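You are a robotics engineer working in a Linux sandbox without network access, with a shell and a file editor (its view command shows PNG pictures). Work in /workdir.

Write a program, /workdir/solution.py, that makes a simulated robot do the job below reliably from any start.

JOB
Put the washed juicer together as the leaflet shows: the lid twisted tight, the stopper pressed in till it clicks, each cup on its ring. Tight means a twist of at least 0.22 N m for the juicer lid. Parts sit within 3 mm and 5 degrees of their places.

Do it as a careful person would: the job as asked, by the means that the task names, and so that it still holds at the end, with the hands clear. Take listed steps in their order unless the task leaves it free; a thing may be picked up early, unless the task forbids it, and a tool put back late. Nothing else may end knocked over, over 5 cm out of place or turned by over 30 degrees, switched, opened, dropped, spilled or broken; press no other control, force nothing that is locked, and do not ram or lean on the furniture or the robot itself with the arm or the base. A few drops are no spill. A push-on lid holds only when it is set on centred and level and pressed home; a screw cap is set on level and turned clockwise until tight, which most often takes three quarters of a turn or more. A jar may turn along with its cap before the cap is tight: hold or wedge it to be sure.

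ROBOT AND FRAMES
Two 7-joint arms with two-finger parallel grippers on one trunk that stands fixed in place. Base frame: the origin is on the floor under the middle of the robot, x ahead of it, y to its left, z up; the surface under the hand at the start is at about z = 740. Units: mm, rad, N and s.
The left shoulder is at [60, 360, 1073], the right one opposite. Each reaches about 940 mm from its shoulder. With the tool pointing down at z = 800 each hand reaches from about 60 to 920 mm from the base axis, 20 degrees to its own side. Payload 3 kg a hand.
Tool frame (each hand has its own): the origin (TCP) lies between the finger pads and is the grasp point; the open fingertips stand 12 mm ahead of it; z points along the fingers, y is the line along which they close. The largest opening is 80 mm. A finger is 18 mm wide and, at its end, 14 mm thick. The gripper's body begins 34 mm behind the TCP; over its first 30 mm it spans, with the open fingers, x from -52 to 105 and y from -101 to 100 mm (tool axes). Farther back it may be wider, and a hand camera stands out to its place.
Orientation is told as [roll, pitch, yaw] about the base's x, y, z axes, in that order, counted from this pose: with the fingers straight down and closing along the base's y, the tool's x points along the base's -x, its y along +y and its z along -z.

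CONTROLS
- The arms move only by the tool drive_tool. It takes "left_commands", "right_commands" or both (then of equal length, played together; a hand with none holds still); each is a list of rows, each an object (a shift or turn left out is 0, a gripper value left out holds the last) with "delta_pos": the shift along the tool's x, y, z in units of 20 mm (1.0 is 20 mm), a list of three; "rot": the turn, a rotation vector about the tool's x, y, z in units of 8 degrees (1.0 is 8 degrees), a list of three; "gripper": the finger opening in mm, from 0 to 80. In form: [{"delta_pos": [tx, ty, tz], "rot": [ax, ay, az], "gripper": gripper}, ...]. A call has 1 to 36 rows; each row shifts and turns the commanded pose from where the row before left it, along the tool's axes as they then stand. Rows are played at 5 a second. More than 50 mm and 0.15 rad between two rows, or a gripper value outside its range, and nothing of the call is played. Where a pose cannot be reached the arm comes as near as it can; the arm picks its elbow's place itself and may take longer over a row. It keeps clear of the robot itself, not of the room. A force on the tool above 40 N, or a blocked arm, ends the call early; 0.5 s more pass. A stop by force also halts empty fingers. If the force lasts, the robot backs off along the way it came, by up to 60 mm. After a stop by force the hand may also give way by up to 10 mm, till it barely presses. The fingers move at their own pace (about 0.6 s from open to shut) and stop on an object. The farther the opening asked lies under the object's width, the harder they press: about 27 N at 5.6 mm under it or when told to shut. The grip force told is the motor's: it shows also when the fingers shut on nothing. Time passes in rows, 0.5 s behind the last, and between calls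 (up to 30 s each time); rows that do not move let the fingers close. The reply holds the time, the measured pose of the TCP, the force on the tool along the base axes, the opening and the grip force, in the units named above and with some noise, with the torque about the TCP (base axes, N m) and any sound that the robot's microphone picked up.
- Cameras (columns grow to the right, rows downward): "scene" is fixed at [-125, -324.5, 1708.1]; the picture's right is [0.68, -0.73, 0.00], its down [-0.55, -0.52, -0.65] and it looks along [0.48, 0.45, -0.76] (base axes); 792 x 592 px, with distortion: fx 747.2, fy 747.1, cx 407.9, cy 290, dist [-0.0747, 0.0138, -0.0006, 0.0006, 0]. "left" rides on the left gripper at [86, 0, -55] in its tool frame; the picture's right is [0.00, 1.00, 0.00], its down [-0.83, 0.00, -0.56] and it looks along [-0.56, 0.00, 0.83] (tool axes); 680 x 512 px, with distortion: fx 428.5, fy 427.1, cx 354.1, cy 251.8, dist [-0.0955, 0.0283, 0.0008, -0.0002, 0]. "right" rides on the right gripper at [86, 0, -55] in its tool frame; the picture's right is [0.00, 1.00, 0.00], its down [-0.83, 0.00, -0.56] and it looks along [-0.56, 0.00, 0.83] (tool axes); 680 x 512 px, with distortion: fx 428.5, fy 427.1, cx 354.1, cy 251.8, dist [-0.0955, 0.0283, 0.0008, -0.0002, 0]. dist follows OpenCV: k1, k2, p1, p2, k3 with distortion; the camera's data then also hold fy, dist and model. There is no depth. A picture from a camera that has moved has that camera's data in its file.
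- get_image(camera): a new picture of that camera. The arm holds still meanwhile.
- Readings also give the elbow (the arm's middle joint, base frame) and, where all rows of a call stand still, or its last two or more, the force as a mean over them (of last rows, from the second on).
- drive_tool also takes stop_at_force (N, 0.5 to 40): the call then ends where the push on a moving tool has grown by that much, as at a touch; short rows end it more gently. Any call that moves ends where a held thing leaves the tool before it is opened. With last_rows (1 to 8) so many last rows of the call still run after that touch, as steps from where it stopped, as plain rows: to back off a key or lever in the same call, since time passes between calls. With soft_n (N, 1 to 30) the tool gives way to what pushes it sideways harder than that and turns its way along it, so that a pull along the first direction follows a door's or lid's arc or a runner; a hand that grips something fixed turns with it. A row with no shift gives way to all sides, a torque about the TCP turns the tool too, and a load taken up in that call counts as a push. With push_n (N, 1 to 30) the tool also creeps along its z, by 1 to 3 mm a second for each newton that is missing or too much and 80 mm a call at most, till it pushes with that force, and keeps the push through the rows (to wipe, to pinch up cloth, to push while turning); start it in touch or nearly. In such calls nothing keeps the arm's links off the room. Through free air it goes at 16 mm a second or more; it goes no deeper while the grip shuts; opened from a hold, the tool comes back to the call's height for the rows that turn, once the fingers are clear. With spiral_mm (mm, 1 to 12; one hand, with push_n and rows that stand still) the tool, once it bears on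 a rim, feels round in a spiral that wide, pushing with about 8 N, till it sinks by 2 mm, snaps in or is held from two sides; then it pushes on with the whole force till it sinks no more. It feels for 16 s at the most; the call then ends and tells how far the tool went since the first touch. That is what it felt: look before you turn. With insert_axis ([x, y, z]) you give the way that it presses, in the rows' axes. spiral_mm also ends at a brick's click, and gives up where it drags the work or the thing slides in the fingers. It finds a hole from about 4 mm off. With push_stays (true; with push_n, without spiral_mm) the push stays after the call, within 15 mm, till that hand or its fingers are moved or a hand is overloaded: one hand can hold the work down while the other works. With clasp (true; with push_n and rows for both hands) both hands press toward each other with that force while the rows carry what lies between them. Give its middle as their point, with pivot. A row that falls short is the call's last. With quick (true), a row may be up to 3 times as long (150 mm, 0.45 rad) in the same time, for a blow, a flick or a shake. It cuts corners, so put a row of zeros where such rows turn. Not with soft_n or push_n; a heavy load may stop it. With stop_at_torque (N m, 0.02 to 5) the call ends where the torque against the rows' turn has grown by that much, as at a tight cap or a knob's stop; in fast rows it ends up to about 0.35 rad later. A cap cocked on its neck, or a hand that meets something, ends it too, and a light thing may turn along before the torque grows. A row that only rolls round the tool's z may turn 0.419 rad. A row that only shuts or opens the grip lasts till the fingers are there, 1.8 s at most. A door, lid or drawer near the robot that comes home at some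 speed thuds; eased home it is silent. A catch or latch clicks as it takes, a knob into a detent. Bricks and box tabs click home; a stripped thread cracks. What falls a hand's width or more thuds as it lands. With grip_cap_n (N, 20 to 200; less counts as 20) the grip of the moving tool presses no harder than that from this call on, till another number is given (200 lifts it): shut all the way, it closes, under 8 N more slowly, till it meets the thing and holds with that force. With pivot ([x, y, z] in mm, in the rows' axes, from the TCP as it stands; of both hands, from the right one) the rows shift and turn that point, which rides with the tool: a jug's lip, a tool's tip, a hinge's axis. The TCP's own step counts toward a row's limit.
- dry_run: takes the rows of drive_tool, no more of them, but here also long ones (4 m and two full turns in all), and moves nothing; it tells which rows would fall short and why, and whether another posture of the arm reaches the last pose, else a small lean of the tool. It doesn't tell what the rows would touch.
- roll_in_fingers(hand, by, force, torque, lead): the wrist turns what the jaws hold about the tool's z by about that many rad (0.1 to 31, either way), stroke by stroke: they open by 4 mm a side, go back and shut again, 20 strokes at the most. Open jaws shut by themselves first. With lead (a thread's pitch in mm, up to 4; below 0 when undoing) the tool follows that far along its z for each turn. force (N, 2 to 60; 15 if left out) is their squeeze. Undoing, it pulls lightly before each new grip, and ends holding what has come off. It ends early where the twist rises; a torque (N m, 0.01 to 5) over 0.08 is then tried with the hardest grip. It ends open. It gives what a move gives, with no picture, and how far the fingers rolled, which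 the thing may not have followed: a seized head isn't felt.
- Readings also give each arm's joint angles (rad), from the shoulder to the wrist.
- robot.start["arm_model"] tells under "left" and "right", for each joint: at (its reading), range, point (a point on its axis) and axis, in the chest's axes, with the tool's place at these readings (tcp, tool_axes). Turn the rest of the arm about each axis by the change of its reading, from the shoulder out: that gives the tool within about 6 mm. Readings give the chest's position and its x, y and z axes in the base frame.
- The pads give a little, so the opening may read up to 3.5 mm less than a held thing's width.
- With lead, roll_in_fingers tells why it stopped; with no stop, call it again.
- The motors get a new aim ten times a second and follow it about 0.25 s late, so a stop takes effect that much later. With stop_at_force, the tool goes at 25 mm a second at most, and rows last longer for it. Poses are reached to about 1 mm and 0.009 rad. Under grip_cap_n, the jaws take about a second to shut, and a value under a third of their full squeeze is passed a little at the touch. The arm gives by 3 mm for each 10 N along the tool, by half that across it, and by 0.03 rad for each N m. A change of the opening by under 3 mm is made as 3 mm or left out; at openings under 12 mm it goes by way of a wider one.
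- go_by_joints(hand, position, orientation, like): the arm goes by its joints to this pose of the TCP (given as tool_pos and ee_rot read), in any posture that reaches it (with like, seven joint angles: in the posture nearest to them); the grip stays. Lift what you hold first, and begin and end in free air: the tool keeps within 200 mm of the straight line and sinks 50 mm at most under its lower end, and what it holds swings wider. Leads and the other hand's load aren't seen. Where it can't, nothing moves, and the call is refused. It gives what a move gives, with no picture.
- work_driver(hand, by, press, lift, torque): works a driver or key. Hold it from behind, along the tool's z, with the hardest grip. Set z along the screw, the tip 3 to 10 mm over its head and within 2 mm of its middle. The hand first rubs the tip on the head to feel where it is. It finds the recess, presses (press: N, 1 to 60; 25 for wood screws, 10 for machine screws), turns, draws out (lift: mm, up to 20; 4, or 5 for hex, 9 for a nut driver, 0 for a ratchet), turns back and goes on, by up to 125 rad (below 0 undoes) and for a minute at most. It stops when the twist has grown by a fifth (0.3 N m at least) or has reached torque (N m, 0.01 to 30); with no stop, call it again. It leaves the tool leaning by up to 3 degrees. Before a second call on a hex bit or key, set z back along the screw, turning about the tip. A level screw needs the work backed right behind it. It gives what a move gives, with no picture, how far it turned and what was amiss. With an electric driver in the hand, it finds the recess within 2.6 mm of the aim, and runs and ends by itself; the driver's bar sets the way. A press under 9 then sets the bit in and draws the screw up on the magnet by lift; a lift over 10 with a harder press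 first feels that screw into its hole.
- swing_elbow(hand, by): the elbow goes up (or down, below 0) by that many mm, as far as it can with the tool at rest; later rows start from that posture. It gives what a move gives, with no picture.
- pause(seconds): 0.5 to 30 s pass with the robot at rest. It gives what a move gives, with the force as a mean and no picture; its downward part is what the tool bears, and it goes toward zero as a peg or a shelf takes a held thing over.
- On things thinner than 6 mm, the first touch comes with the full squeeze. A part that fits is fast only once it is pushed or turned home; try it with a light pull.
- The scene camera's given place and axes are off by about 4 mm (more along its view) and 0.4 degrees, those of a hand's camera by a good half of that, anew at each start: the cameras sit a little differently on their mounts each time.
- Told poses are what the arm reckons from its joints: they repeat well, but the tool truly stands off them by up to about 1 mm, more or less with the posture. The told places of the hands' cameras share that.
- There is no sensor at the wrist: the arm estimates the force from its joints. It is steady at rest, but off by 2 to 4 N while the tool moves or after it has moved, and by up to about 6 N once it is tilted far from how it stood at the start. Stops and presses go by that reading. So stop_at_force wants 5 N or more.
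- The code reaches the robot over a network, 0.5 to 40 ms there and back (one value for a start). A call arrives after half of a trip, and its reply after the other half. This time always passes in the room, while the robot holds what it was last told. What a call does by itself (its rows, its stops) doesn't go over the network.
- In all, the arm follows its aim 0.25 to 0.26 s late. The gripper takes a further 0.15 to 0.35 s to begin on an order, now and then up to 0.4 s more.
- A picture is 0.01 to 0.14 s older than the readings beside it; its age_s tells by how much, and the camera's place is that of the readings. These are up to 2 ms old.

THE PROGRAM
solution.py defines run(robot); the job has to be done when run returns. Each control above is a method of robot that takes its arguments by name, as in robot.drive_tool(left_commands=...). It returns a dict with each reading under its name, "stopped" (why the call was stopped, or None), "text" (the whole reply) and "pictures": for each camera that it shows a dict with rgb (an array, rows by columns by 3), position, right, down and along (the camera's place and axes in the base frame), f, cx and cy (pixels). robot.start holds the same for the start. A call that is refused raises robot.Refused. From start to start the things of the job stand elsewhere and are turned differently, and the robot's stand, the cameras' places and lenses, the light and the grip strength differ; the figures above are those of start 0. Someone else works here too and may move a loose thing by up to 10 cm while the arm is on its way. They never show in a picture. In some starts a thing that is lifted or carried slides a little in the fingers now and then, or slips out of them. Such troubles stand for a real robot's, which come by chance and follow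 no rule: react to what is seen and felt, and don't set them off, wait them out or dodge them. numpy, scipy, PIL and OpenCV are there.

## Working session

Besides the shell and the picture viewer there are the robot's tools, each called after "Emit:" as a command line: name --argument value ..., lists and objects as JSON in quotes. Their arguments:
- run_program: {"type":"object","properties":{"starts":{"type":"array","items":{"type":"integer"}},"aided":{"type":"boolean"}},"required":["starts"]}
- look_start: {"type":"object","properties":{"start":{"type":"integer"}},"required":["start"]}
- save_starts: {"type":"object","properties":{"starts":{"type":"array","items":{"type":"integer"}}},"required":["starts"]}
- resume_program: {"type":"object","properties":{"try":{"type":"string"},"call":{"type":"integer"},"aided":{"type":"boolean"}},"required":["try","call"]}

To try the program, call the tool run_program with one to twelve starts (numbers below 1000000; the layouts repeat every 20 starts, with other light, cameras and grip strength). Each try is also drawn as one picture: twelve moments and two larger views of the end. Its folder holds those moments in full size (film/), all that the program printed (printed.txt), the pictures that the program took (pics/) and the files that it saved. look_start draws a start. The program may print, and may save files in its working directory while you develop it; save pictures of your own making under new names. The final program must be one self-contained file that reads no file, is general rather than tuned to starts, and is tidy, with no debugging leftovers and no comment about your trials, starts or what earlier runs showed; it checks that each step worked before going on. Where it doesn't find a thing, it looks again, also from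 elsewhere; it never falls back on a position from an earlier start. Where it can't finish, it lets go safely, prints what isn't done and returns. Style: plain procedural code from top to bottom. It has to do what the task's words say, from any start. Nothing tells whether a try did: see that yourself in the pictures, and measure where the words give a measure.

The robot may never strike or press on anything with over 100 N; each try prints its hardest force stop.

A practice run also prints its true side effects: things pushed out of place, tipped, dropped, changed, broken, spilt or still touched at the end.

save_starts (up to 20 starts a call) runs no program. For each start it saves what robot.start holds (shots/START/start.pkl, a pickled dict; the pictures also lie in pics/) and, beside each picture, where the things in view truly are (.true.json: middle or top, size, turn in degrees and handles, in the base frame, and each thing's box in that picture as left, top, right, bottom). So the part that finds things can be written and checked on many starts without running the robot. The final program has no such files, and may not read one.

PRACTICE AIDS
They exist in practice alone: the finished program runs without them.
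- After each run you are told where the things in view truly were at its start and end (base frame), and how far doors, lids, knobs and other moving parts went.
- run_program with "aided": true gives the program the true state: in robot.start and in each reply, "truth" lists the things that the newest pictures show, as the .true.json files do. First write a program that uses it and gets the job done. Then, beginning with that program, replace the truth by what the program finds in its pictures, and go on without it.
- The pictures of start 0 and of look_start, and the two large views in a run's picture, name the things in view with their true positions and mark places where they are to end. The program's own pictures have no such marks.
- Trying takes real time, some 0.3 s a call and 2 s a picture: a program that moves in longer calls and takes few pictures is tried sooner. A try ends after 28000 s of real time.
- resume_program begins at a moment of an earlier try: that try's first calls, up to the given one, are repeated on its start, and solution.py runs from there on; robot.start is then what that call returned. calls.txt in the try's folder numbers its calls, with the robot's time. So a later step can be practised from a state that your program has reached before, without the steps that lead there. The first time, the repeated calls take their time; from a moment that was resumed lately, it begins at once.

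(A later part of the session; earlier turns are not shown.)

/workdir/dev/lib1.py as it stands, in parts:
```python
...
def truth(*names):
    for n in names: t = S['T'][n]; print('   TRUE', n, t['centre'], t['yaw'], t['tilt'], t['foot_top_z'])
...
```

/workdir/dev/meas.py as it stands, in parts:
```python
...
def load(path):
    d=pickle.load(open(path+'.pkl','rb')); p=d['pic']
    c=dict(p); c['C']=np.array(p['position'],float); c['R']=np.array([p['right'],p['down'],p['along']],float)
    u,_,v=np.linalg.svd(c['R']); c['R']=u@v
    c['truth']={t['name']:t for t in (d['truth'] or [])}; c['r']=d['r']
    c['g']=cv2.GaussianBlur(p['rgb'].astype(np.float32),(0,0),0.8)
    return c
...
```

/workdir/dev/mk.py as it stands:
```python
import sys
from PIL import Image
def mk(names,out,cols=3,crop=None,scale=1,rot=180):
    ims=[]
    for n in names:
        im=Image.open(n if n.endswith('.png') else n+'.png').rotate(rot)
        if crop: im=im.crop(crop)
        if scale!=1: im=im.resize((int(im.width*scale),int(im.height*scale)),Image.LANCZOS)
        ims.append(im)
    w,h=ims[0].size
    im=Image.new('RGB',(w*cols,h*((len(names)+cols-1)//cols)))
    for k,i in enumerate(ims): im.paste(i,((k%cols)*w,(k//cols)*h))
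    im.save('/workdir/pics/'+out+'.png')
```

Emit:
run_program --starts '[32,33,34,35,36,37,38,39]' --aided true

```text
start 32: the program ran to its end; ended at 35 s after 28 calls; force stops 0; side effects: none; picture: runs/011_start32/film.png
truly, at the start (base frame, mm): juicer motor middle [741.0, 106.0, 803.0], turned -90.0 degrees; juicer bowl middle [936.0, 383.0, 765.0], turned -88.0 degrees; shaft seal middle [492.0, -86.0, 746.0], turned -62.0 degrees; sweeper cage middle [547.0, 223.0, 767.0], turned -130.0 degrees; juice strainer middle [576.0, 469.0, 772.0], turned 89.0 degrees; juicer auger middle [650.0, -151.0, 777.0], turned 88.0 degrees; feed hopper middle [661.0, -402.0, 762.0], turned 139.0 degrees; food pusher middle [545.0, -158.0, 784.0], turned -3.0 degrees; pulp gate middle [569.0, -80.0, 756.0], turned -158.0 degrees; juice cup middle [613.0, 364.0, 778.0], turned -129.0 degrees; pulp cup middle [760.0, -289.0, 778.0], turned -100.0 degrees; juicer lid middle [780.0, -169.0, 787.0], turned 79.0 degrees; spout stopper middle [595.0, -261.0, 752.0], turned 78.0 degrees; stopper block middle [585.0, 50.0, 749.0], turned -90.0 degrees
truly, at the end (base frame, mm): juicer motor middle [741.0, 106.0, 803.0], turned -90.0 degrees; juicer bowl middle [936.0, 383.0, 765.0], turned -88.0 degrees; shaft seal middle [492.0, -86.0, 746.0], turned -62.0 degrees; sweeper cage middle [547.0, 223.0, 767.0], turned -130.0 degrees; juice strainer middle [576.0, 469.0, 772.0], turned 89.0 degrees; juicer auger middle [650.0, -151.0, 777.0], turned 88.0 degrees; feed hopper middle [661.0, -402.0, 762.0], turned 139.0 degrees; food pusher middle [545.0, -158.0, 784.0], turned -3.0 degrees; pulp gate middle [569.0, -80.0, 756.0], turned -158.0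 degrees; juice cup middle [613.0, 364.0, 778.0], turned -129.0 degrees; pulp cup middle [760.0, -289.0, 778.0], turned -100.0 degrees; juicer lid middle [780.0, -169.0, 787.0], turned 79.0 degrees; spout stopper middle [595.0, -261.0, 752.0], turned 78.0 degrees; stopper block middle [585.0, 50.0, 749.0], turned -90.0 degrees; juicer leaflet middle [968.0, -26.0, 873.0], turned -93.0 degrees
move l [718.9  73.  995.6] err [ 0.8 -0.3 -0.7] [ 1  3 -1] F [1.0, -4.2, 0.2] T [0.43, 0.13, -0.08] w 80.0 0.0 t 17.3 
move l [748.8 145.4 995.8] err [ 0.9  0.1 -0.5] [ 1 -2 -1] F [-0.9, -1.7, -0.9] T [0.23, -0.11, -0.17] w 80.0 0.1 t 22.6 
move r [634.9  73.4 997.6] err [ 0.9 -1.2  1.3] [ 2 -2 -2] F [-0.4, 0.8, -0.8] T [-0.1, 0.05, -0.05] w 80.0 0.1 t 30.0 
move r [672.   20.2 996. ] err [ 0.1  0.7 -0.3] [-1  4  1] F [0.2, -0.1, -0.4] T [-0.04, 0.0, -0.24] w 80.0 0.0 t 35.2

start 33: the program ran to its end; ended at 31 s after 28 calls; force stops 0; side effects: none; picture: runs/011_start33/film.png
truly, at the start (base frame, mm): juicer motor middle [520.0, 0.0, 803.0], turned -90.0 degrees; juicer bowl middle [691.0, 330.0, 765.0], turned -174.0 degrees; shaft seal middle [323.0, 257.0, 746.0], turned -173.0 degrees; sweeper cage middle [483.0, 238.0, 767.0], turned -130.0 degrees; juice strainer middle [372.0, 415.0, 772.0], turned 128.0 degrees; juicer auger middle [339.0, 78.0, 777.0], turned 115.0 degrees; feed hopper middle [500.0, -383.0, 762.0], turned 110.0 degrees; food pusher middle [648.0, -377.0, 784.0], turned -26.0 degrees; pulp gate middle [304.0, 153.0, 756.0], turned -103.0 degrees; juice cup middle [503.0, 364.0, 778.0], turned -119.0 degrees; pulp cup middle [368.0, -144.0, 778.0], turned 175.0 degrees; juicer lid middle [526.0, -243.0, 787.0],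 turned -167.0 degrees; spout stopper middle [617.0, -74.0, 752.0], turned 102.0 degrees; juicer leaflet middle [773.0, 33.0, 873.0], turned -92.0 degrees; stopper block middle [385.0, 0.0, 749.0], turned -90.0 degrees
truly, at the end (base frame, mm): juicer motor middle [520.0, 0.0, 803.0], turned -90.0 degrees; juicer bowl middle [691.0, 330.0, 765.0], turned -174.0 degrees; shaft seal middle [323.0, 257.0, 746.0], turned -173.0 degrees; sweeper cage middle [483.0, 238.0, 767.0], turned -130.0 degrees; juice strainer middle [372.0, 415.0, 772.0], turned 128.0 degrees; juicer auger middle [339.0, 78.0, 777.0], turned 115.0 degrees; feed hopper middle [500.0, -383.0, 762.0], turned 110.0 degrees; food pusher middle [648.0, -377.0, 784.0], turned -26.0 degrees; pulp gate middle [304.0, 153.0, 756.0], turned -103.0 degrees; juice cup middle [503.0, 364.0, 778.0], turned -119.0 degrees; pulp cup middle [368.0, -144.0, 778.0], turned 175.0 degrees; juicer lid middle [526.0, -243.0, 787.0], turned -167.0 degrees; spout stopper middle [617.0, -74.0, 752.0], turned 102.0 degrees; stopper block middle [385.0, 0.0, 749.0], turned -90.0 degrees; juicer leaflet middle [773.0, 33.0, 873.0], turned -92.0 degrees
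move l [498.1 -32.6 995.9] err [ 1.   0.1 -0.4] [-1 -1 -4] F [-0.4, -2.5, -0.5] T [0.5, -0.04, -0.26] w 80.1 0.0 t 15.3 
move l [527.7  38.7 996.2] err [ 0.8 -0.6 -0.1] [1 3 2] F [-2.1, -1.1, -0.6] T [0.34, -0.38, -0.22] w 80.1 0.1 t 20.6 
move r [490.7  28.3 995.9] err [-1.1  0.1 -0.4] [-8  2 -4] F [0.2, -3.3, -0.7] T [0.36, 0.03, 0.13] w 80.1 0.1 t 26.8 
move r [526.9 -39.8 996.4] err [-0.  -0.5  0.1] [ 0 -2  6] F [-1.6, -1.9, -0.1] T [0.06, -0.27, 0.02] w 80.1 0.0 t 31.2

start 34: the program ran to its end; ended at 33 s after 28 calls; force stops 0; side effects: none; picture: runs/011_start34/film.png
truly, at the start (base frame, mm): juicer motor middle [596.0, -10.0, 803.0], turned -92.0 degrees; juicer bowl middle [688.0, 264.0, 765.0], turned -82.0 degrees; shaft seal middle [702.0, 88.0, 746.0], turned -89.0 degrees; sweeper cage middle [444.0, 267.0, 767.0], turned 85.0 degrees; juice strainer middle [476.0, 390.0, 772.0], turned -35.0 degrees; juicer auger middle [443.0, -148.0, 777.0], turned -7.0 degrees; feed hopper middle [772.0, -332.0, 762.0], turned -25.0 degrees; food pusher middle [419.0, -298.0, 784.0], turned 115.0 degrees; pulp gate middle [526.0, 159.0, 756.0], turned -98.0 degrees; juice cup middle [842.0, 354.0, 778.0], turned 23.0 degrees; pulp cup middle [553.0, -392.0, 778.0], turned -152.0 degrees; juicer lid middle [613.0, -253.0, 787.0], turned -136.0 degrees; spout stopper middle [558.0, 199.0, 752.0], turned -15.0 degrees; stopper block middle [485.0, 0.0, 749.0], turned -90.0 degrees
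truly, at the end (base frame, mm): juicer motor middle [596.0, -10.0, 803.0], turned -92.0 degrees; juicer bowl middle [688.0, 264.0, 765.0], turned -82.0 degrees; shaft seal middle [702.0, 88.0, 746.0], turned -89.0 degrees; sweeper cage middle [444.0, 267.0, 767.0], turned 85.0 degrees; juice strainer middle [476.0, 390.0, 772.0], turned -35.0 degrees; juicer auger middle [443.0, -148.0, 777.0], turned -7.0 degrees; feed hopper middle [772.0, -332.0, 762.0], turned -25.0 degrees; food pusher middle [419.0, -298.0, 784.0], turned 115.0 degrees; pulp gate middle [526.0, 159.0, 756.0], turned -98.0 degrees; juice cup middle [842.0, 354.0, 778.0], turned 23.0 degrees; pulp cup middle [553.0, -392.0, 778.0], turned -152.0 degrees; juicer lid middle [613.0, -253.0, 787.0], turned -136.0 degrees; spout stopper middle [558.0, 199.0, 752.0], turned -15.0 degrees; stopper block middle [485.0, 0.0, 749.0], turned -90.0 degrees; juicer leaflet middle [899.0, 25.0, 873.0], turned -92.0 degrees
move l [574.  -43.8 995.2] err [ 0.9 -1.1 -1.1] [8 3 1] F [-0.4, 0.7, -1.4] T [-0.1, 0.08, -0.02] w 80.0 0.0 t 17.7 
move l [603.7  29.3 994.9] err [ 0.8 -0.  -1.4] [6 1 1] F [-0.4, -0.8, -2.5] T [-0.02, -0.11, 0.06] w 80.0 0.1 t 23.1 
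move r [567.4  18.9 996.1] err [-0.4  0.7 -0.2] [-3  1  1] F [0.6, -2.0, 0.5] T [0.13, -0.14, 0.15] w 80.0 0.1 t 28.7 
move r [602.9 -49.5 996.8] err [-0.  -0.2  0.5] [-2 -3  4] F [0.1, 1.8, 1.4] T [-0.09, 0.15, -0.15] w 80.0 0.0 t 33.1

start 35: the program ran to its end; ended at 33 s after 28 calls; force stops 0; side effects: none; picture: runs/011_start35/film.png
truly, at the start (base frame, mm): juicer motor middle [512.0, 59.0, 803.0], turned -90.0 degrees; juicer bowl middle [568.0, 322.0, 765.0], turned -2.0 degrees; shaft seal middle [603.0, -125.0, 746.0], turned 74.0 degrees; sweeper cage middle [351.0, 298.0, 767.0], turned -47.0 degrees; juice strainer middle [446.0, 450.0, 772.0], turned 127.0 degrees; juicer auger middle [354.0, -188.0, 777.0], turned -178.0 degrees; feed hopper middle [577.0, -359.0, 762.0], turned -142.0 degrees; food pusher middle [386.0, -60.0, 784.0], turned 165.0 degrees; pulp gate middle [407.0, -154.0, 756.0], turned 0.0 degrees; juice cup middle [662.0, 505.0, 778.0], turned 25.0 degrees; pulp cup middle [424.0, -333.0, 778.0], turned 97.0 degrees; juicer lid middle [489.0, -179.0, 787.0], turned 86.0 degrees; spout stopper middle [341.0, 132.0, 752.0], turned -141.0 degrees; stopper block middle [385.0, 50.0, 749.0], turned -90.0 degrees; juicer leaflet middle [792.0, 100.0, 873.0], turned -90.0 degrees
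truly, at the end (base frame, mm): juicer motor middle [512.0, 59.0, 803.0], turned -90.0 degrees; juicer bowl middle [568.0, 322.0, 765.0], turned -2.0 degrees; shaft seal middle [603.0, -125.0, 746.0], turned 74.0 degrees; sweeper cage middle [351.0, 298.0, 767.0], turned -47.0 degrees; juice strainer middle [446.0, 450.0, 772.0], turned 127.0 degrees; juicer auger middle [354.0, -188.0, 777.0], turned -178.0 degrees; feed hopper middle [577.0, -359.0, 762.0], turned -142.0 degrees; food pusher middle [386.0, -60.0, 784.0], turned 165.0 degrees; pulp gate middle [407.0, -154.0, 756.0], turned 0.0 degrees; juice cup middle [662.0, 505.0, 778.0], turned 25.0 degrees; pulp cup middle [424.0, -333.0, 778.0], turned 97.0 degrees; juicer lid middle [489.0, -179.0, 787.0], turned 86.0 degrees; spout stopper middle [341.0, 132.0, 752.0], turned -141.0 degrees; stopper block middle [385.0, 50.0, 749.0], turned -90.0 degrees; juicer leaflet middle [792.0, 100.0, 873.0], turned -90.0 degrees
move l [489.2  26.5 995.1] err [ 0.1  0.2 -1.2] [-2  4 -1] F [3.0, 1.4, -0.7] T [-0.03, 0.29, 0.0] w 80.0 0.0 t 18.0 
move l [519.3  99.  995.4] err [ 0.4  0.7 -0.9] [ 1  2 -6] F [-0.5, -1.7, -0.6] T [0.2, -0.02, 0.31] w 80.0 0.1 t 22.6 
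move r [483.5  87.  996.5] err [-0.3 -0.2  0.2] [0 0 1] F [-0.4, -1.9, 0.2] T [0.12, -0.03, 0.08] w 80.0 0.1 t 28.4 
move r [519.4  19.6 996.7] err [ 0.5 -0.1  0.4] [1 3 3] F [-0.8, 1.0, 0.9] T [-0.18, 0.06, 0.14] w 80.0 0.1 t 32.7

start 36: the program ran to its end; ended at 34 s after 28 calls; force stops 0; side effects: none; picture: runs/011_start36/film.png
truly, at the start (base frame, mm): juicer motor middle [605.0, 7.0, 803.0], turned -93.0 degrees; juicer bowl middle [638.0, 302.0, 765.0], turned -93.0 degrees; shaft seal middle [733.0, -19.0, 746.0], turned 0.0 degrees; sweeper cage middle [479.0, 252.0, 767.0], turned -151.0 degrees; juice strainer middle [777.0, 427.0, 772.0], turned 17.0 degrees; juicer auger middle [430.0, -142.0, 777.0], turned 84.0 degrees; feed hopper middle [840.0, -284.0, 762.0], turned 9.0 degrees; food pusher middle [471.0, -244.0, 784.0], turned -120.0 degrees; pulp gate middle [410.0, 35.0, 756.0], turned -29.0 degrees; juice cup middle [460.0, 366.0, 778.0], turned 104.0 degrees; pulp cup middle [433.0, -391.0, 778.0], turned -161.0 degrees; juicer lid middle [631.0, -228.0, 787.0], turned -4.0 degrees; spout stopper middle [472.0, 71.0, 752.0], turned 122.0 degrees; stopper block middle [485.0, 0.0, 749.0], turned -90.0 degrees
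truly, at the end (base frame, mm): juicer motor middle [605.0, 7.0, 803.0], turned -93.0 degrees; juicer bowl middle [638.0, 302.0, 765.0], turned -93.0 degrees; shaft seal middle [733.0, -19.0, 746.0], turned 0.0 degrees; sweeper cage middle [479.0, 252.0, 767.0], turned -151.0 degrees; juice strainer middle [777.0, 427.0, 772.0], turned 17.0 degrees; juicer auger middle [430.0, -142.0, 777.0], turned 84.0 degrees; feed hopper middle [840.0, -284.0, 762.0], turned 9.0 degrees; food pusher middle [471.0, -244.0, 784.0], turned -120.0 degrees; pulp gate middle [410.0, 35.0, 756.0], turned -29.0 degrees; juice cup middle [460.0, 366.0, 778.0], turned 104.0 degrees; juicer lid middle [631.0, -228.0, 787.0], turned -4.0 degrees; spout stopper middle [472.0, 71.0, 752.0], turned 122.0 degrees; stopper block middle [485.0, 0.0, 749.0], turned -90.0 degrees; juicer leaflet middle [898.0, 54.0, 873.0], turned -96.0 degrees
move l [583.  -27.1 995.6] err [ 0.9 -1.4 -0.7] [3 2 1] F [1.1, 1.5, -0.5] T [-0.14, 0.06, -0.02] w 80.0 0.1 t 18.0 
move l [612.8  46.4 996. ] err [ 0.9  0.1 -0.3] [ 0  0 -2] F [0.4, 1.0, 0.0] T [-0.13, -0.16, -0.01] w 80.0 0.1 t 23.4 
move r [576.6  35.2 997.2] err [-0.2 -0.   0.9] [ 2  2 -4] F [-1.0, 0.1, -1.1] T [-0.17, -0.09, -0.06] w 80.0 0.0 t 29.1 
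move r [612.5 -33.3 996.9] err [ 0.6 -1.   0.6] [ 2 -2  2] F [0.2, -0.3, -1.0] T [-0.19, 0.0, -0.13] w 80.0 0.1 t 33.5

start 37: the program ran to its end; ended at 34 s after 28 calls; force stops 0; side effects: none; picture: runs/011_start37/film.png
truly, at the start (base frame, mm): juicer motor middle [626.0, -43.0, 803.0], turned 100.0 degrees; juicer bowl middle [691.0, 246.0, 765.0], turned -84.0 degrees; shaft seal middle [509.0, 333.0, 746.0], turned -140.0 degrees; sweeper cage middle [559.0, 217.0, 767.0], turned 86.0 degrees; juice strainer middle [450.0, 118.0, 772.0], turned -86.0 degrees; juicer auger middle [437.0, -207.0, 777.0], turned 110.0 degrees; feed hopper middle [861.0, -362.0, 762.0], turned 70.0 degrees; food pusher middle [412.0, -5.0, 784.0], turned -86.0 degrees; pulp gate middle [418.0, -103.0, 756.0], turned -102.0 degrees; juice cup middle [573.0, 447.0, 778.0], turned -120.0 degrees; pulp cup middle [454.0, -382.0, 778.0], turned 178.0 degrees; juicer lid middle [590.0, -349.0, 787.0], turned -6.0 degrees; spout stopper middle [437.0, 218.0, 752.0], turned -64.0 degrees; stopper block middle [485.0, 0.0, 749.0], turned -90.0 degrees
truly, at the end (base frame, mm): juicer motor middle [626.0, -43.0, 803.0], turned 100.0 degrees; juicer bowl middle [691.0, 246.0, 765.0], turned -84.0 degrees; shaft seal middle [509.0, 333.0, 746.0], turned -140.0 degrees; sweeper cage middle [559.0, 217.0, 767.0], turned 86.0 degrees; juice strainer middle [450.0, 118.0, 772.0], turned -86.0 degrees; juicer auger middle [437.0, -207.0, 777.0], turned 110.0 degrees; feed hopper middle [861.0, -362.0, 762.0], turned 70.0 degrees; food pusher middle [412.0, -5.0, 784.0], turned -86.0 degrees; pulp gate middle [418.0, -103.0, 756.0], turned -102.0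 degrees; juice cup middle [573.0, 447.0, 778.0], turned -120.0 degrees; pulp cup middle [454.0, -382.0, 778.0], turned 178.0 degrees; juicer lid middle [590.0, -349.0, 787.0], turned -6.0 degrees; spout stopper middle [437.0, 218.0, 752.0], turned -64.0 degrees; stopper block middle [485.0, 0.0, 749.0], turned -90.0 degrees; juicer leaflet middle [907.0, -4.0, 873.0], turned -83.0 degrees
move l [603.4 -75.1 996.9] err [0.3 0.6 0.6] [-3  1  1] F [0.1, 0.4, -0.6] T [-0.13, 0.1, -0.04] w 79.9 0.0 t 18.5 
move l [632.5  -3.6 995.3] err [-0.4  0.1 -1. ] [ 5 -1 -4] F [0.9, 0.3, -1.6] T [0.0, 0.08, -0.1] w 79.9 0.1 t 23.8 
move r [597.8 -14.7 996.7] err [0.  0.1 0.4] [-3  7 -1] F [-2.7, -0.1, -1.5] T [-0.03, -0.28, -0.09] w 79.9 0.0 t 30.0 
move r [633.2 -83.1 996.8] err [ 0.3 -0.8  0.5] [1 4 1] F [-2.8, -0.1, 0.8] T [0.07, -0.22, 0.02] w 79.9 0.0 t 34.3

start 38: the program ran to its end; ended at 31 s after 28 calls; force stops 0; side effects: none; picture: runs/011_start38/film.png
truly, at the start (base frame, mm): juicer motor middle [568.0, 31.0, 803.0], turned -80.0 degrees; juicer bowl middle [610.0, 300.0, 765.0], turned 180.0 degrees; shaft seal middle [440.0, -34.0, 746.0], turned -92.0 degrees; sweeper cage middle [434.0, 300.0, 767.0], turned -58.0 degrees; juice strainer middle [381.0, 147.0, 772.0], turned -89.0 degrees; juicer auger middle [546.0, -320.0, 777.0], turned -113.0 degrees; feed hopper middle [713.0, -341.0, 762.0], turned -87.0 degrees; food pusher middle [434.0, -350.0, 784.0], turned -51.0 degrees; pulp gate middle [489.0, -226.0, 756.0], turned -31.0 degrees; juice cup middle [674.0, 487.0, 778.0], turned 34.0 degrees; pulp cup middle [380.0, -198.0, 778.0], turned 164.0 degrees; juicer lid middle [607.0, -194.0, 787.0], turned 178.0 degrees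; spout stopper middle [416.0, -86.0, 752.0], turned -18.0 degrees; juicer leaflet middle [858.0, 23.0, 873.0], turned -95.0 degrees; stopper block middle [435.0, 50.0, 749.0], turned -90.0 degrees
truly, at the end (base frame, mm): juicer motor middle [568.0, 31.0, 803.0], turned -80.0 degrees; juicer bowl middle [610.0, 300.0, 765.0], turned 180.0 degrees; shaft seal middle [440.0, -34.0, 746.0], turned -92.0 degrees; sweeper cage middle [434.0, 300.0, 767.0], turned -58.0 degrees; juice strainer middle [381.0, 147.0, 772.0], turned -89.0 degrees; juicer auger middle [546.0, -320.0, 777.0], turned -113.0 degrees; feed hopper middle [713.0, -341.0, 762.0], turned -87.0 degrees; food pusher middle [434.0, -350.0, 784.0], turned -51.0 degrees; pulp gate middle [489.0, -226.0, 756.0], turned -31.0 degrees; juice cup middle [674.0, 487.0, 778.0], turned 34.0 degrees; pulp cup middle [380.0, -198.0, 778.0], turned 164.0 degrees; juicer lid middle [607.0, -194.0, 787.0], turned 178.0 degrees; spout stopper middle [416.0, -86.0, 752.0], turned -18.0 degrees; stopper block middle [435.0, 50.0, 749.0], turned -90.0 degrees; juicer leaflet middle [858.0, 23.0, 873.0], turned -95.0 degrees
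move l [544.8  -2.1 996.5] err [-0.3 -0.4  0.2] [7 1 2] F [2.8, 1.8, 1.7] T [-0.05, 0.25, -0.04] w 79.9 0.0 t 15.3 
move l [575.8  70.6 996.2] err [ 0.9  0.3 -0.1] [ 1  2 -5] F [1.0, -2.4, 1.2] T [0.39, 0.09, -0.09] w 79.9 0.0 t 20.0 
move r [539.1  59.2 996.1] err [-0.7 -0.  -0.2] [0 0 0] F [-1.1, -1.0, -0.3] T [0.31, -0.14, -0.01] w 79.9 0.0 t 26.7 
move r [575.1  -8.9 996.3] err [ 0.2 -0.6  0. ] [ 2 -5  5] F [-1.9, -0.9, 0.0] T [0.12, -0.2, 0.17] w 79.9 0.0 t 31.1

start 39: the program ran to its end; ended at 35 s after 28 calls; force stops 0; side effects: none; picture: runs/011_start39/film.png
truly, at the start (base frame, mm): juicer motor middle [560.0, 56.0, 803.0], turned -81.0 degrees; juicer bowl middle [681.0, 389.0, 765.0], turned -8.0 degrees; shaft seal middle [309.0, 1.0, 746.0], turned -100.0 degrees; sweeper cage middle [462.0, 287.0, 767.0], turned -7.0 degrees; juice strainer middle [331.0, 274.0, 772.0], turned -83.0 degrees; juicer auger middle [393.0, -256.0, 777.0], turned 169.0 degrees; feed hopper middle [657.0, -364.0, 762.0], turned 133.0 degrees; food pusher middle [397.0, -46.0, 784.0], turned -91.0 degrees; pulp gate middle [293.0, -326.0, 756.0], turned 136.0 degrees; juice cup middle [493.0, 429.0, 778.0], turned -28.0 degrees; pulp cup middle [419.0, -409.0, 778.0], turned -98.0 degrees; juicer lid middle [540.0, -192.0, 787.0], turned 23.0 degrees; spout stopper middle [662.0, 277.0, 752.0], turned 50.0 degrees; juicer leaflet middle [788.0, 12.0, 873.0], turned -95.0 degrees; stopper block middle [385.0, 50.0, 749.0], turned -90.0 degrees
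truly, at the end (base frame, mm): juicer motor middle [560.0, 56.0, 803.0], turned -81.0 degrees; juicer bowl middle [681.0, 389.0, 765.0], turned -8.0 degrees; shaft seal middle [309.0, 1.0, 746.0], turned -100.0 degrees; sweeper cage middle [462.0, 287.0, 767.0], turned -7.0 degrees; juice strainer middle [331.0, 274.0, 772.0], turned -83.0 degrees; juicer auger middle [393.0, -256.0, 777.0], turned 169.0 degrees; food pusher middle [397.0, -46.0, 784.0], turned -91.0 degrees; pulp gate middle [293.0, -326.0, 756.0], turned 136.0 degrees; juice cup middle [493.0, 429.0, 778.0], turned -28.0 degrees; pulp cup middle [419.0, -409.0, 778.0], turned -98.0 degrees; juicer lid middle [540.0, -192.0, 787.0], turned 23.0 degrees; spout stopper middle [662.0, 277.0, 752.0], turned 50.0 degrees; juicer leaflet middle [788.0, 12.0, 873.0], turned -95.0 degrees; stopper block middle [385.0, 50.0, 749.0], turned -90.0 degrees
move l [537.9  24.  995.4] err [ 0.8  0.7 -0.9] [ 2 -4  0] F [1.6, 0.3, 0.0] T [0.29, 0.27, 0.06] w 80.0 0.1 t 18.0 
move l [567.7  95.4 995.5] err [ 0.8  0.1 -0.8] [1 4 1] F [0.0, 2.1, 0.9] T [-0.1, -0.03, -0.08] w 80.0 0.0 t 23.4 
move r [532.1  83.  997.3] err [ 0.3 -1.2  1. ] [0 0 3] F [0.4, 0.8, -0.5] T [-0.17, 0.11, 0.02] w 80.0 0.0 t 30.0 
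move r [566.6  16.4 996.1] err [-0.3 -0.3 -0.2] [ 2  0 -1] F [0.5, -1.2, -0.8] T [0.16, -0.11, -0.17] w 80.0 0.0 t 35.1
```

```bash
cd /workdir; cat dev/e6.py; ls runs/008_start0 runs/007_start0; cat runs/008_start0/calls.txt | cut -c1-150 | tail -50; cut -c1-220 runs/008_start0/printed.txt | head -60
```

```text
def run(robot):
    begin(robot)
    M = np.array([520.0, 150.0, 0])
    grip('right', 62)
    move('right', pose('right')[0], ori(D(70)), ang=0.4)
    grip('right', 0)
    t0 = None
    for i in range(14):
        r = spin('right', 10, 3, push_n=5, stop_at_torque=0.4)
        if r['stopped']: break
    snap('left', 'lid_h'); truth('juicer lid', 'juicer bowl', 'juicer motor')
    for i in range(3):
        r = spin('right', 1.5, 1, still=2)
    snap('left', 'lid_i'); truth('juicer lid', 'juicer bowl', 'juicer motor')
    grip('right', 70); rel('right', Z * 80); snap('right', 'lid_j'); truth('juicer lid', 'juicer bowl', 'juicer motor')
    move('right', [450, -150, 1050], ori())
    by = S['T']['juicer bowl']['yaw']
    # gate with the left hand
    move('left', [540, 340, 1020], ori(D(-96), D(-20)), grip=45)
    G = at('pulp gate')
    move('left', G + Z * 830); snap('left', 'gate_a'); truth('pulp gate')
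    G = at('pulp gate'); gy = S['T']['pulp gate']['yaw']
    move('left', G + Z * 800, ori(D(gy), D(-20)))
    move('left', G + Z * 777, step=10); grip('left', 0); rel('left', Z * 40, step=15); snap('left', 'gate_b'); truth('pulp gate')
    # set it down again, nearer, for the right hand
    move('left', [560, 338, 900]); move('left', [400, 280, 1000]); move('left', [390, 40, 900]); move('left', [390, 40, 790]); rel('left', -Z * 16, step=4, stop_at_force=6); grip('left', 45); rel('left', Z * 60); snap('left', 'gate_c'); truth('pulp gate')
    move('left', [380, 200, 1050]); move('left', [450, 380, 1050], ori())
    G = at('pulp gate'); gy = S['T']['pulp gate']['yaw'] + 180
    move('right', G + Z * 1000, ori(D(gy), D(-20)), grip=45)
    move('right', G + Z * 800); move('right', G + Z * 777, step=10); grip('right', 0); rel('right', Z * 140, step=30)
    T = M + 82.5 * az(by)
    move('right', T + Z * 920, ori(D(by + 180), D(-20))); snap('right', 'gate_d'); truth('pulp gate')
    rel('right', T - at('pulp gate')); snap('right', 'gate_e'); truth('pulp gate')
    rel('right', -Z * 45, step=5, stop_at_force=6); snap('right', 'gate_f'); truth('pulp gate', 'juicer bowl')
    grip('right', 40); rel('right', Z * 40); snap('right', 'gate_g'); truth('pulp gate', 'juicer bowl')
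    rel('right', [-30, -80, 60])
    # stopper: right hand brings it, left takes it
    G = at('spout stopper')
    move('right', G + Z * 950, ori(D(0)), grip=45); move('right', G + Z * 820); snap('right', 'stop_a'); truth('spout stopper'); G = at('spout stopper')
    move('right', G + Z * 790); move('right', G + Z * 766, step=10); grip('right', 0); rel('right', Z * 140)
    move('right', [385, 50, 900]); move('right', [385, 50, 780]); rel('right', -Z * 17, step=4, stop_at_force=6); grip('right', 45); rel('right', Z * 60); snap('right', 'stop_b'); truth('spout stopper')
    move('right', [400, -150, 1000])
    move('left', [380, 200, 1050], ori(D(-60), D(-20)), grip=45)
    G = at('spout stopper')
    move('left', G + Z * 1000); move('left', G + Z * 790); move('left', G + Z * 767, step=10); grip('left', 0); rel('left', Z * 100); snap('left', 'stop_c'); truth('spout stopper')
    T = M - 90 * az(by)
    move('left', [380, 280, 920], ori(D(by), D(-20))); move('left', T + Z * 905); snap('left', 'stop_d'); truth('spout stopper')
    rel('left', T - at('spout stopper')); snap('left', 'stop_e'); truth('spout stopper')
    rel('left', -Z * 30, step=4, stop_at_force=6); snap('left', 'stop_f'); truth('spout stopper', 'juicer bowl')
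    for i in range(8):
        r = rel('left', -Z * 1.5, still=2, tag='press'); snap('left', 'stop_g%d' % i); truth('spout stopper', 'juicer bowl')
        if r['left_ft_force'][2] > 30 or 'click' in r['text']: break
runs/007_start0:
aug_f.pkl
aug_f.png
aug_g.pkl
aug_g.png
aug_h.pkl
aug_h.png
calls.txt
film
film.png
lid_a.pkl
lid_a.png
lid_b.pkl
lid_b.png
lid_c.pkl
lid_c.png
lid_d.pkl
lid_d.png
lid_e.pkl
lid_e.png
lid_f1.pkl
lid_f1.png
lid_f3.pkl
lid_f3.png
lid_f5.pkl
lid_f5.png
lid_f7.pkl
lid_f7.png
lid_g.pkl
lid_g.png
pics
printed.txt
solution.py
x.pkl
x.png

runs/008_start0:
calls.txt
film
film.png
gate_a.pkl
gate_a.png
gate_b.pkl
gate_b.png
gate_c.pkl
gate_c.png
gate_d.pkl
gate_d.png
gate_e.pkl
gate_e.png
gate_f.pkl
gate_f.png
gate_g.pkl
gate_g.png
lid_h.pkl
lid_h.png
lid_i.pkl
lid_i.png
lid_j.pkl
lid_j.png
pics
printed.txt
solution.py
stop_a.pkl
stop_a.png
stop_b.pkl
stop_b.png
stop_c.pkl
stop_c.png
stop_d.pkl
stop_d.png
stop_e.pkl
stop_e.png
stop_f.pkl
stop_f.png
stop_g0.pkl
stop_g0.png
stop_g1.pkl
stop_g1.png
stop_g2.pkl
stop_g2.png
stop_g3.pkl
stop_g3.png
stop_g4.pkl
stop_g4.png
stop_g5.pkl
stop_g5.png
stop_g6.pkl
stop_g6.png
stop_g7.pkl
stop_g7.png
227 240.5 s drive_tool
228 240.5 s get_image
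229 242.4 s drive_tool
230 243.3 s drive_tool
231 243.3 s get_image
232 245.2 s drive_tool
233 248.2 s drive_tool
234 250.1 s drive_tool
235 250.1 s get_image
236 250.8 s drive_tool
237 252.0 s drive_tool
238 253.6 s drive_tool
239 255.7 s drive_tool
240 258.0 s drive_tool
241 259.3 s drive_tool
242 260.4 s drive_tool
243 261.9 s drive_tool
244 262.9 s drive_tool
245 263.0 s get_image
246 264.7 s drive_tool
247 266.9 s drive_tool
248 268.6 s drive_tool
249 269.5 s drive_tool
250 271.2 s drive_tool
251 273.0 s drive_tool
252 273.7 s drive_tool
253 273.7 s get_image
254 276.5 s drive_tool
255 277.8 s drive_tool
256 277.9 s get_image
257 280.1 s drive_tool
258 280.1 s get_image
259 281.2 s drive_tool
260 281.2 s get_image
261 282.4 s drive_tool
262 282.4 s get_image
263 283.5 s drive_tool
264 283.6 s get_image
265 284.7 s drive_tool
266 284.7 s get_image
267 285.9 s drive_tool
268 285.9 s get_image
269 287.1 s drive_tool
270 287.1 s get_image
271 288.2 s drive_tool
272 288.3 s get_image
273 289.4 s drive_tool
274 289.4 s get_image
275 290.6 s drive_tool
276 290.6 s get_image
grip r [519.3 150.9 956.5]  F [0.2, 0.2, -0.9] T [-0.2, 0.02, -0.04] w 61.8 0.0 t 184.5 
move r [519.1 150.7 953.2] err [-0.2 -0.2 -3.3] [-2  4 10] F [0.4, 0.3, -0.9] T [-0.12, 0.05, -0.05] w 61.8 0.1 t 186.5 
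grip r [519.2 150.6 953.3]  F [0.3, 0.4, -1.2] T [-0.18, 0.04, -0.06] w 49.3 26.9 t 187.6 
spin yaw 60.3 r [519.2 150.7 953. ]  F [0.3, -0.6, 3.5] T [0.03, 0.31, -0.1] w 49.3 26.4 t 188.7 
spin yaw 50.1 r [519.4 150.7 952.8]  F [-0.4, -2.1, 4.4] T [-0.1, 0.27, 0.13] w 49.3 26.9 t 189.8 
spin yaw 40.4 r [519.4 150.9 952.5]  F [-0.8, -1.7, 5.5] T [0.02, 0.43, -0.08] w 49.3 26.8 t 191.0 
spin yaw 30.6 r [519.4 150.6 952.2]  F [0.8, -1.7, 4.2] T [0.09, 0.42, 0.04] w 49.3 27.0 t 192.1 
spin yaw 20.8 r [519.6 150.2 951.9]  F [1.2, 0.8, 3.7] T [-0.22, 0.12, 0.25] w 49.3 27.1 t 193.2 
spin yaw 10.8 r [520.  150.3 951.6]  F [3.1, 0.6, 4.4] T [-0.23, 0.13, 0.27] w 49.0 25.9 t 194.3 
spin yaw 5.2 r [519.2 150.2 951.2]  F [1.0, 1.3, -0.3] T [-0.24, 0.18, -0.01] w 49.3 27.2 t 195.5 stopped in row 3 (right hand): the torque grew by the amount asked; the commanded pose is now the measured one
   TRUE juicer lid [520.0, 149.0, 923.0] -82.0 0 [875.0, 970.0]
   TRUE juicer bowl [516.0, 152.0, 860.0] -92.0 0 [835.0, 885.0]
   TRUE juicer motor [520.0, 150.0, 803.0] -90.0 0 [740.0, 866.0]
spin yaw 3.8 r [519.4 150.2 951.2]  F [2.1, -0.2, -0.6] T [-0.21, 0.23, 0.01] w 49.3 26.9 t 196.7 
spin yaw 3.7 r [519.4 150.2 951.2]  F [2.1, -0.7, -0.6] T [-0.21, 0.22, 0.73] w 49.3 27.4 t 197.8 
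spin yaw 2.5 r [519.  150.1 951.2]  F [0.9, 0.6, -0.7] T [-0.38, 0.2, 0.8] w 49.3 26.5 t 198.9 
   TRUE juicer lid [520.0, 149.0, 922.0] -84.0 0 [875.0, 970.0]
   TRUE juicer bowl [516.0, 152.0, 860.0] -93.0 0 [835.0, 885.0]
   TRUE juicer motor [520.0, 150.0, 803.0] -90.0 0 [740.0, 866.0]
grip r [519.  150.2 951.2]  F [0.4, 1.4, -0.3] T [-0.37, 0.07, -0.12] w 70.4 0.1 t 199.9 
move r [ 519.6  149.9 1031.3] err [ 0.6 -0.2  0.1] [-2  0 -3] F [-0.3, -0.2, -1.8] T [-0.03, 0.08, 0.03] w 70.4 0.0 t 200.8 
   TRUE juicer lid [520.0, 149.0, 922.0] -83.0 0 [875.0, 970.0]
   TRUE juicer bowl [516.0, 152.0, 860.0] -93.0 0 [835.0, 885.0]
   TRUE juicer motor [520.0, 150.0, 803.0] -90.0 0 [740.0, 866.0]
move r [ 450.9 -149.1 1050.4] err [0.9 0.9 0.4] [-2  0  2] F [0.2, 0.6, -1.4] T [-0.15, 0.03, 0.03] w 70.4 0.0 t 203.6 
move l [ 540.5  340.7 1020.1] err [0.5 0.7 0.1] [ 0  2 -2] F [-2.2, 1.0, 0.6] T [0.09, -0.24, -0.3] w 45.4 0.1 t 205.1 
move l [559.2 338.1 830.6] err [0.2 0.1 0.6] [-2  0 -1] F [-0.8, 0.1, 1.7] T [0.07, -0.11, -0.09] w 45.4 0.0 t 206.6 
   TRUE pulp gate [559.0, 338.0, 756.0] -96.0 0 [740.0, 772.0]
move l [559.7 338.5 800.9] err [0.7 0.5 0.9] [0 0 0] F [-1.5, 0.4, 1.9] T [-0.07, 0.0, -0.22] w 45.4 0.1 t 207.4 
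move l [559.2 337.6 777.5] err [ 0.2 -0.4  0.5] [0 0 0] F [-1.3, 1.9, 2.5] T [0.1, -0.13, -0.2] w 45.4 0.0 t 208.5 
grip l [559.2 337.7 777.6]  F [-1.4, 2.1, 2.3] T [0.06, -0.08, -0.14] w 25.0 27.1 t 210.1 
move l [559.2 338.1 817.6] err [0.2 0.1 0.6] [0 0 0] F [1.1, 2.4, 0.9] T [-0.25, 0.21, -0.24] w 25.0 27.2 t 211.3 
   TRUE pulp gate [559.0, 338.0, 796.0] -96.0 0 [780.0, 812.0]
move l [560.1 338.2 900.8] err [0.1 0.2 0.8] [ 0 -2  0] F [-1.7, 0.3, 0.7] T [0.04, -0.1, -0.05] w 25.0 27.1 t 212.4 
move l [400.5 280.3 999.3] err [ 0.5  0.3 -0.7] [0 0 0] F [0.2, 2.7, 0.9] T [-0.23, 0.18, -0.29] w 25.0 26.9 t 213.9 
move l [390.3  40.2 900.6] err [0.3 0.2 0.6] [ 0 -2 -1] F [-2.3, 2.4, 0.9] T [-0.15, -0.16, -0.21] w 25.0 26.7 t 215.7 
move l [390.2  40.3 790.5] err [0.2 0.3 0.5] [ 0 -3  0] F [-1.0, 1.9, 2.3] T [0.02, -0.19, -0.18] w 25.0 26.8 t 216.8 
move l [390.2  39.7 777.4] err [ 0.2 -0.3  3.4] [ 0 -2  1] F [-0.9, 1.7, 2.9] T [-0.04, -0.14, -0.1] w 25.0 26.7 t 218.3 stopped in row 4 (left hand): the force on the tool changed by as much as was asked; the commanded 
grip l [391.   40.4 777.4]  F [-0.7, 1.4, 1.7] T [-0.22, -0.17, -0.11] w 44.8 0.0 t 219.4 
move l [390.6  40.9 836.7] err [ 0.4  1.2 -0.7] [ 1  2 -1] F [-0.2, 1.4, 0.9] T [-0.1, 0.04, -0.12] w 44.8 0.0 t 220.4 
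   TRUE pulp gate [391.0, 40.0, 756.0] -96.0 0 [740.0, 772.0]
move l [ 380.6  200.3 1049.5] err [ 0.6  0.3 -0.5] [ 0 -1 -1] F [-0.2, 0.8, 0.7] T [0.06, -0.04, -0.25] w 44.8 0.1 t 222.2 
move l [ 450.9  380.4 1049.8] err [ 0.9  0.4 -0.2] [0 3 2] F [-0.6, 0.6, 3.4] T [0.07, 0.0, -0.32] w 44.8 0.0 t 225.3 
move r [ 390.8   40.2 1000.4] err [-0.2  0.2  0.4] [ 2 -4  1] F [0.6, 1.3, -0.6] T [-0.18, -0.03, 0.0] w 45.4 0.2 t 228.8 
move r [391.1  39.1 812.2] err [ 0.1 -0.9 12.2] [-7  1  0] F [0.9, 0.9, 0.8] T [-0.38, -0.01, 0.0] w 45.4 0.1 t 230.6 stops so far: 1, the hardest at 40 N | stopped in row 5 (right hand): the force on the tool passed its
move r [392.6  41.4 804.7] err [ 1.6  1.4 27.7] [-37   2  -4] F [1.1, 0.2, -1.9] T [-0.16, 0.1, 0.05] w 45.4 0.1 t 231.7 stops so far: 2, the hardest at 45 N | stopped in row 3 (right hand): the force on the tool passed 
grip r [391.9  42.1 804.7]  F [-0.6, 0.7, -0.6] T [-0.17, -0.12, -0.03] w 0.0 19.8 t 233.4 stops so far: 2, the hardest at 45 N
move r [391.5  41.8 944.5] err [-1.1  0.4 -0.2] [ 2 -3  2] F [0.2, 0.7, -1.4] T [-0.03, 0.0, -0.07] w 0.0 19.4 t 234.9 stops so far: 2, the hardest at 45 N
move r [514.7  68.2 920.3] err [-1.   0.6  0.3] [ 3 -2  5] F [-0.4, -0.6, 0.2] T [-0.13, -0.1, -0.05] w 0.0 19.1 t 236.2 stops so far: 2, the hardest at 45 N
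   TRUE pulp gate [391.0, 40.0, 756.0] -96.0 0 [740.0, 772.0]
move r [638.9  96.9 922.1] err [-1.5  1.7  2.1] [ 5 -3  3] F [-0.4, -0.5, -1.7] T [-0.07, -0.08, -0.13] w 0.0 19.8 t 238.1 stops so far: 2, the hardest at 45 N
   TRUE pulp gate [391.0, 40.0, 756.0] -96.0 0 [740.0, 772.0]
move r [639.3  97.  876.9] err [-1.1  1.8  1.9] [ 3 -2  5] F [0.0, -0.2, 0.2] T [-0.19, -0.05, 0.0] w 0.0 19.4 t 240.5 stops so far: 2, the hardest at 45 N
   TRUE pulp gate [391.0, 40.0, 756.0] -96.0 0 [740.0, 772.0]
   TRUE juicer bowl [516.0, 152.0, 860.0] -93.0 0 [835.0, 885.0]
grip r [639.5  97.  875.6]  F [0.9, 1.5, -0.4] T [-0.33, 0.07, 0.0] w 40.0 0.0 t 242.4 stops so far: 2, the hardest at 45 N
move r [639.7  96.5 916.2] err [-0.7  1.3  1.2] [ 5 -4  2] F [1.1, -0.1, -1.0] T [-0.06, 0.12, -0.05] w 40.0 0.0 t 243.3 stops so far: 2, the hardest at 45 N
   TRUE pulp gate [391.0, 40.0, 756.0] -96.0 0 [740.0, 772.0]
   TRUE juicer bowl [516.0, 152.0, 860.0] -93.0 0 [835.0, 885.0]
move r [609.8  17.3 975.9] err [-0.6  2.1  0.9] [ 4 -3  4] F [0.9, -0.3, -1.2] T [0.0, 0.04, 0.0] w 40.0 0.0 t 245.2 stops so far: 2, the hardest at 45 N
```

```bash
cd /workdir; grep -n -E " (199|200|201|202|203|204|205)\.[0-9] s" runs/008_start0/calls.txt; head -3 runs/008_start0/calls.txt; python3 -c "
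import pickle
d=pickle.load(open('runs/008_start0/lid_j.pkl','rb'))
for t in d['truth']: print(t)
d=pickle.load(open('runs/009_start20/truth.pkl','rb'))
for k,t in d.items(): print(k,t['centre'],t['yaw'])
"; cd dev; python3 -c "
from mk import mk
mk(['../runs/008_start0/'+n for n in ['lid_h','lid_j','gate_a','gate_b']],'m',cols=2)"
```

```text
196:196 199.9 s drive_tool
197:197 200.8 s drive_tool
198:198 200.8 s get_image
199:199 203.6 s drive_tool
200:200 205.1 s drive_tool
1 0.1 s dry_run
2 0.1 s dry_run
3 0.1 s dry_run
{'name': 'juicer motor', 'centre': [520.0, 150.0, 803.0], 'size': [280.0, 130.0, 126.0], 'yaw': -90.0, 'tilt': 0, 'foot_top_z': [740.0, 866.0]}
{'name': 'juicer bowl', 'centre': [516.0, 152.0, 860.0], 'size': [194.0, 106.0, 50.0], 'yaw': -93.0, 'tilt': 0, 'foot_top_z': [835.0, 885.0]}
{'name': 'sweeper cage', 'centre': [520.0, 149.0, 866.0], 'size': [92.0, 92.0, 55.0], 'yaw': 117.0, 'tilt': 0, 'foot_top_z': [839.0, 894.0]}
{'name': 'juice strainer', 'centre': [521.0, 150.0, 871.0], 'size': [78.0, 78.0, 64.0], 'yaw': -1.0, 'tilt': 0, 'foot_top_z': [839.0, 903.0]}
{'name': 'juicer auger', 'centre': [520.0, 150.0, 885.0], 'size': [58.0, 58.0, 74.0], 'yaw': 90.0, 'tilt': 0, 'foot_top_z': [848.0, 922.0]}
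{'name': 'feed hopper', 'centre': [742.0, -275.0, 762.0], 'size': [88.0, 88.0, 45.0], 'yaw': 156.0, 'tilt': 0, 'foot_top_z': [740.0, 785.0]}
{'name': 'food pusher', 'centre': [378.0, -80.0, 784.0], 'size': [50.0, 50.0, 88.0], 'yaw': -86.0, 'tilt': 0, 'foot_top_z': [740.0, 828.0]}
{'name': 'pulp gate', 'centre': [559.0, 338.0, 756.0], 'size': [10.0, 27.0, 32.0], 'yaw': -96.0, 'tilt': 0, 'foot_top_z': [740.0, 772.0]}
{'name': 'juice cup', 'centre': [608.0, 638.0, 778.0], 'size': [59.0, 59.0, 76.0], 'yaw': -71.0, 'tilt': 0, 'foot_top_z': [740.0, 816.0]}
{'name': 'pulp cup', 'centre': [446.0, -225.0, 778.0], 'size': [59.0, 59.0, 76.0], 'yaw': 95.0, 'tilt': 0, 'foot_top_z': [740.0, 816.0]}
{'name': 'juicer lid', 'centre': [520.0, 149.0, 922.0], 'size': [107.0, 107.0, 95.0], 'yaw': -83.0, 'tilt': 0, 'foot_top_z': [875.0, 970.0]}
{'name': 'spout stopper', 'centre': [348.0, -168.0, 752.0], 'size': [22.0, 22.0, 24.0], 'yaw': -92.0, 'tilt': 0, 'foot_top_z': [740.0, 764.0]}
{'name': 'stopper block', 'centre': [385.0, 150.0, 749.0], 'size': [40.0, 40.0, 18.0], 'yaw': -90.0, 'tilt': 0, 'foot_top_z': [740.0, 758.0]}
{'name': 'juicer leaflet', 'centre': [787.0, 120.0, 873.0], 'size': [420.0, 193.0, 265.0], 'yaw': -95.0, 'tilt': 0, 'foot_top_z': [740.0, 1005.0]}
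juicer motor [520.0, 150.0, 803.0] -90.0
juicer bowl [695.0, 478.0, 765.0] -77.0
shaft seal [557.0, 485.0, 746.0] 69.0
sweeper cage [353.0, 377.0, 767.0] 120.0
juice strainer [473.0, 375.0, 772.0] 1.0
juicer auger [301.0, 121.0, 777.0] 107.0
feed hopper [741.0, -275.0, 762.0] 156.0
food pusher [378.0, -80.0, 784.0] -86.0
pulp gate [559.0, 337.0, 756.0] -96.0
juice cup [609.0, 638.0, 778.0] -71.0
pulp cup [446.0, -225.0, 778.0] 95.0
juicer lid [516.0, -89.0, 787.0] 98.0
spout stopper [348.0, -168.0, 752.0] -92.0
stopper block [385.0, 150.0, 749.0] -90.0
juicer leaflet [787.0, 119.0, 873.0] -95.0
```

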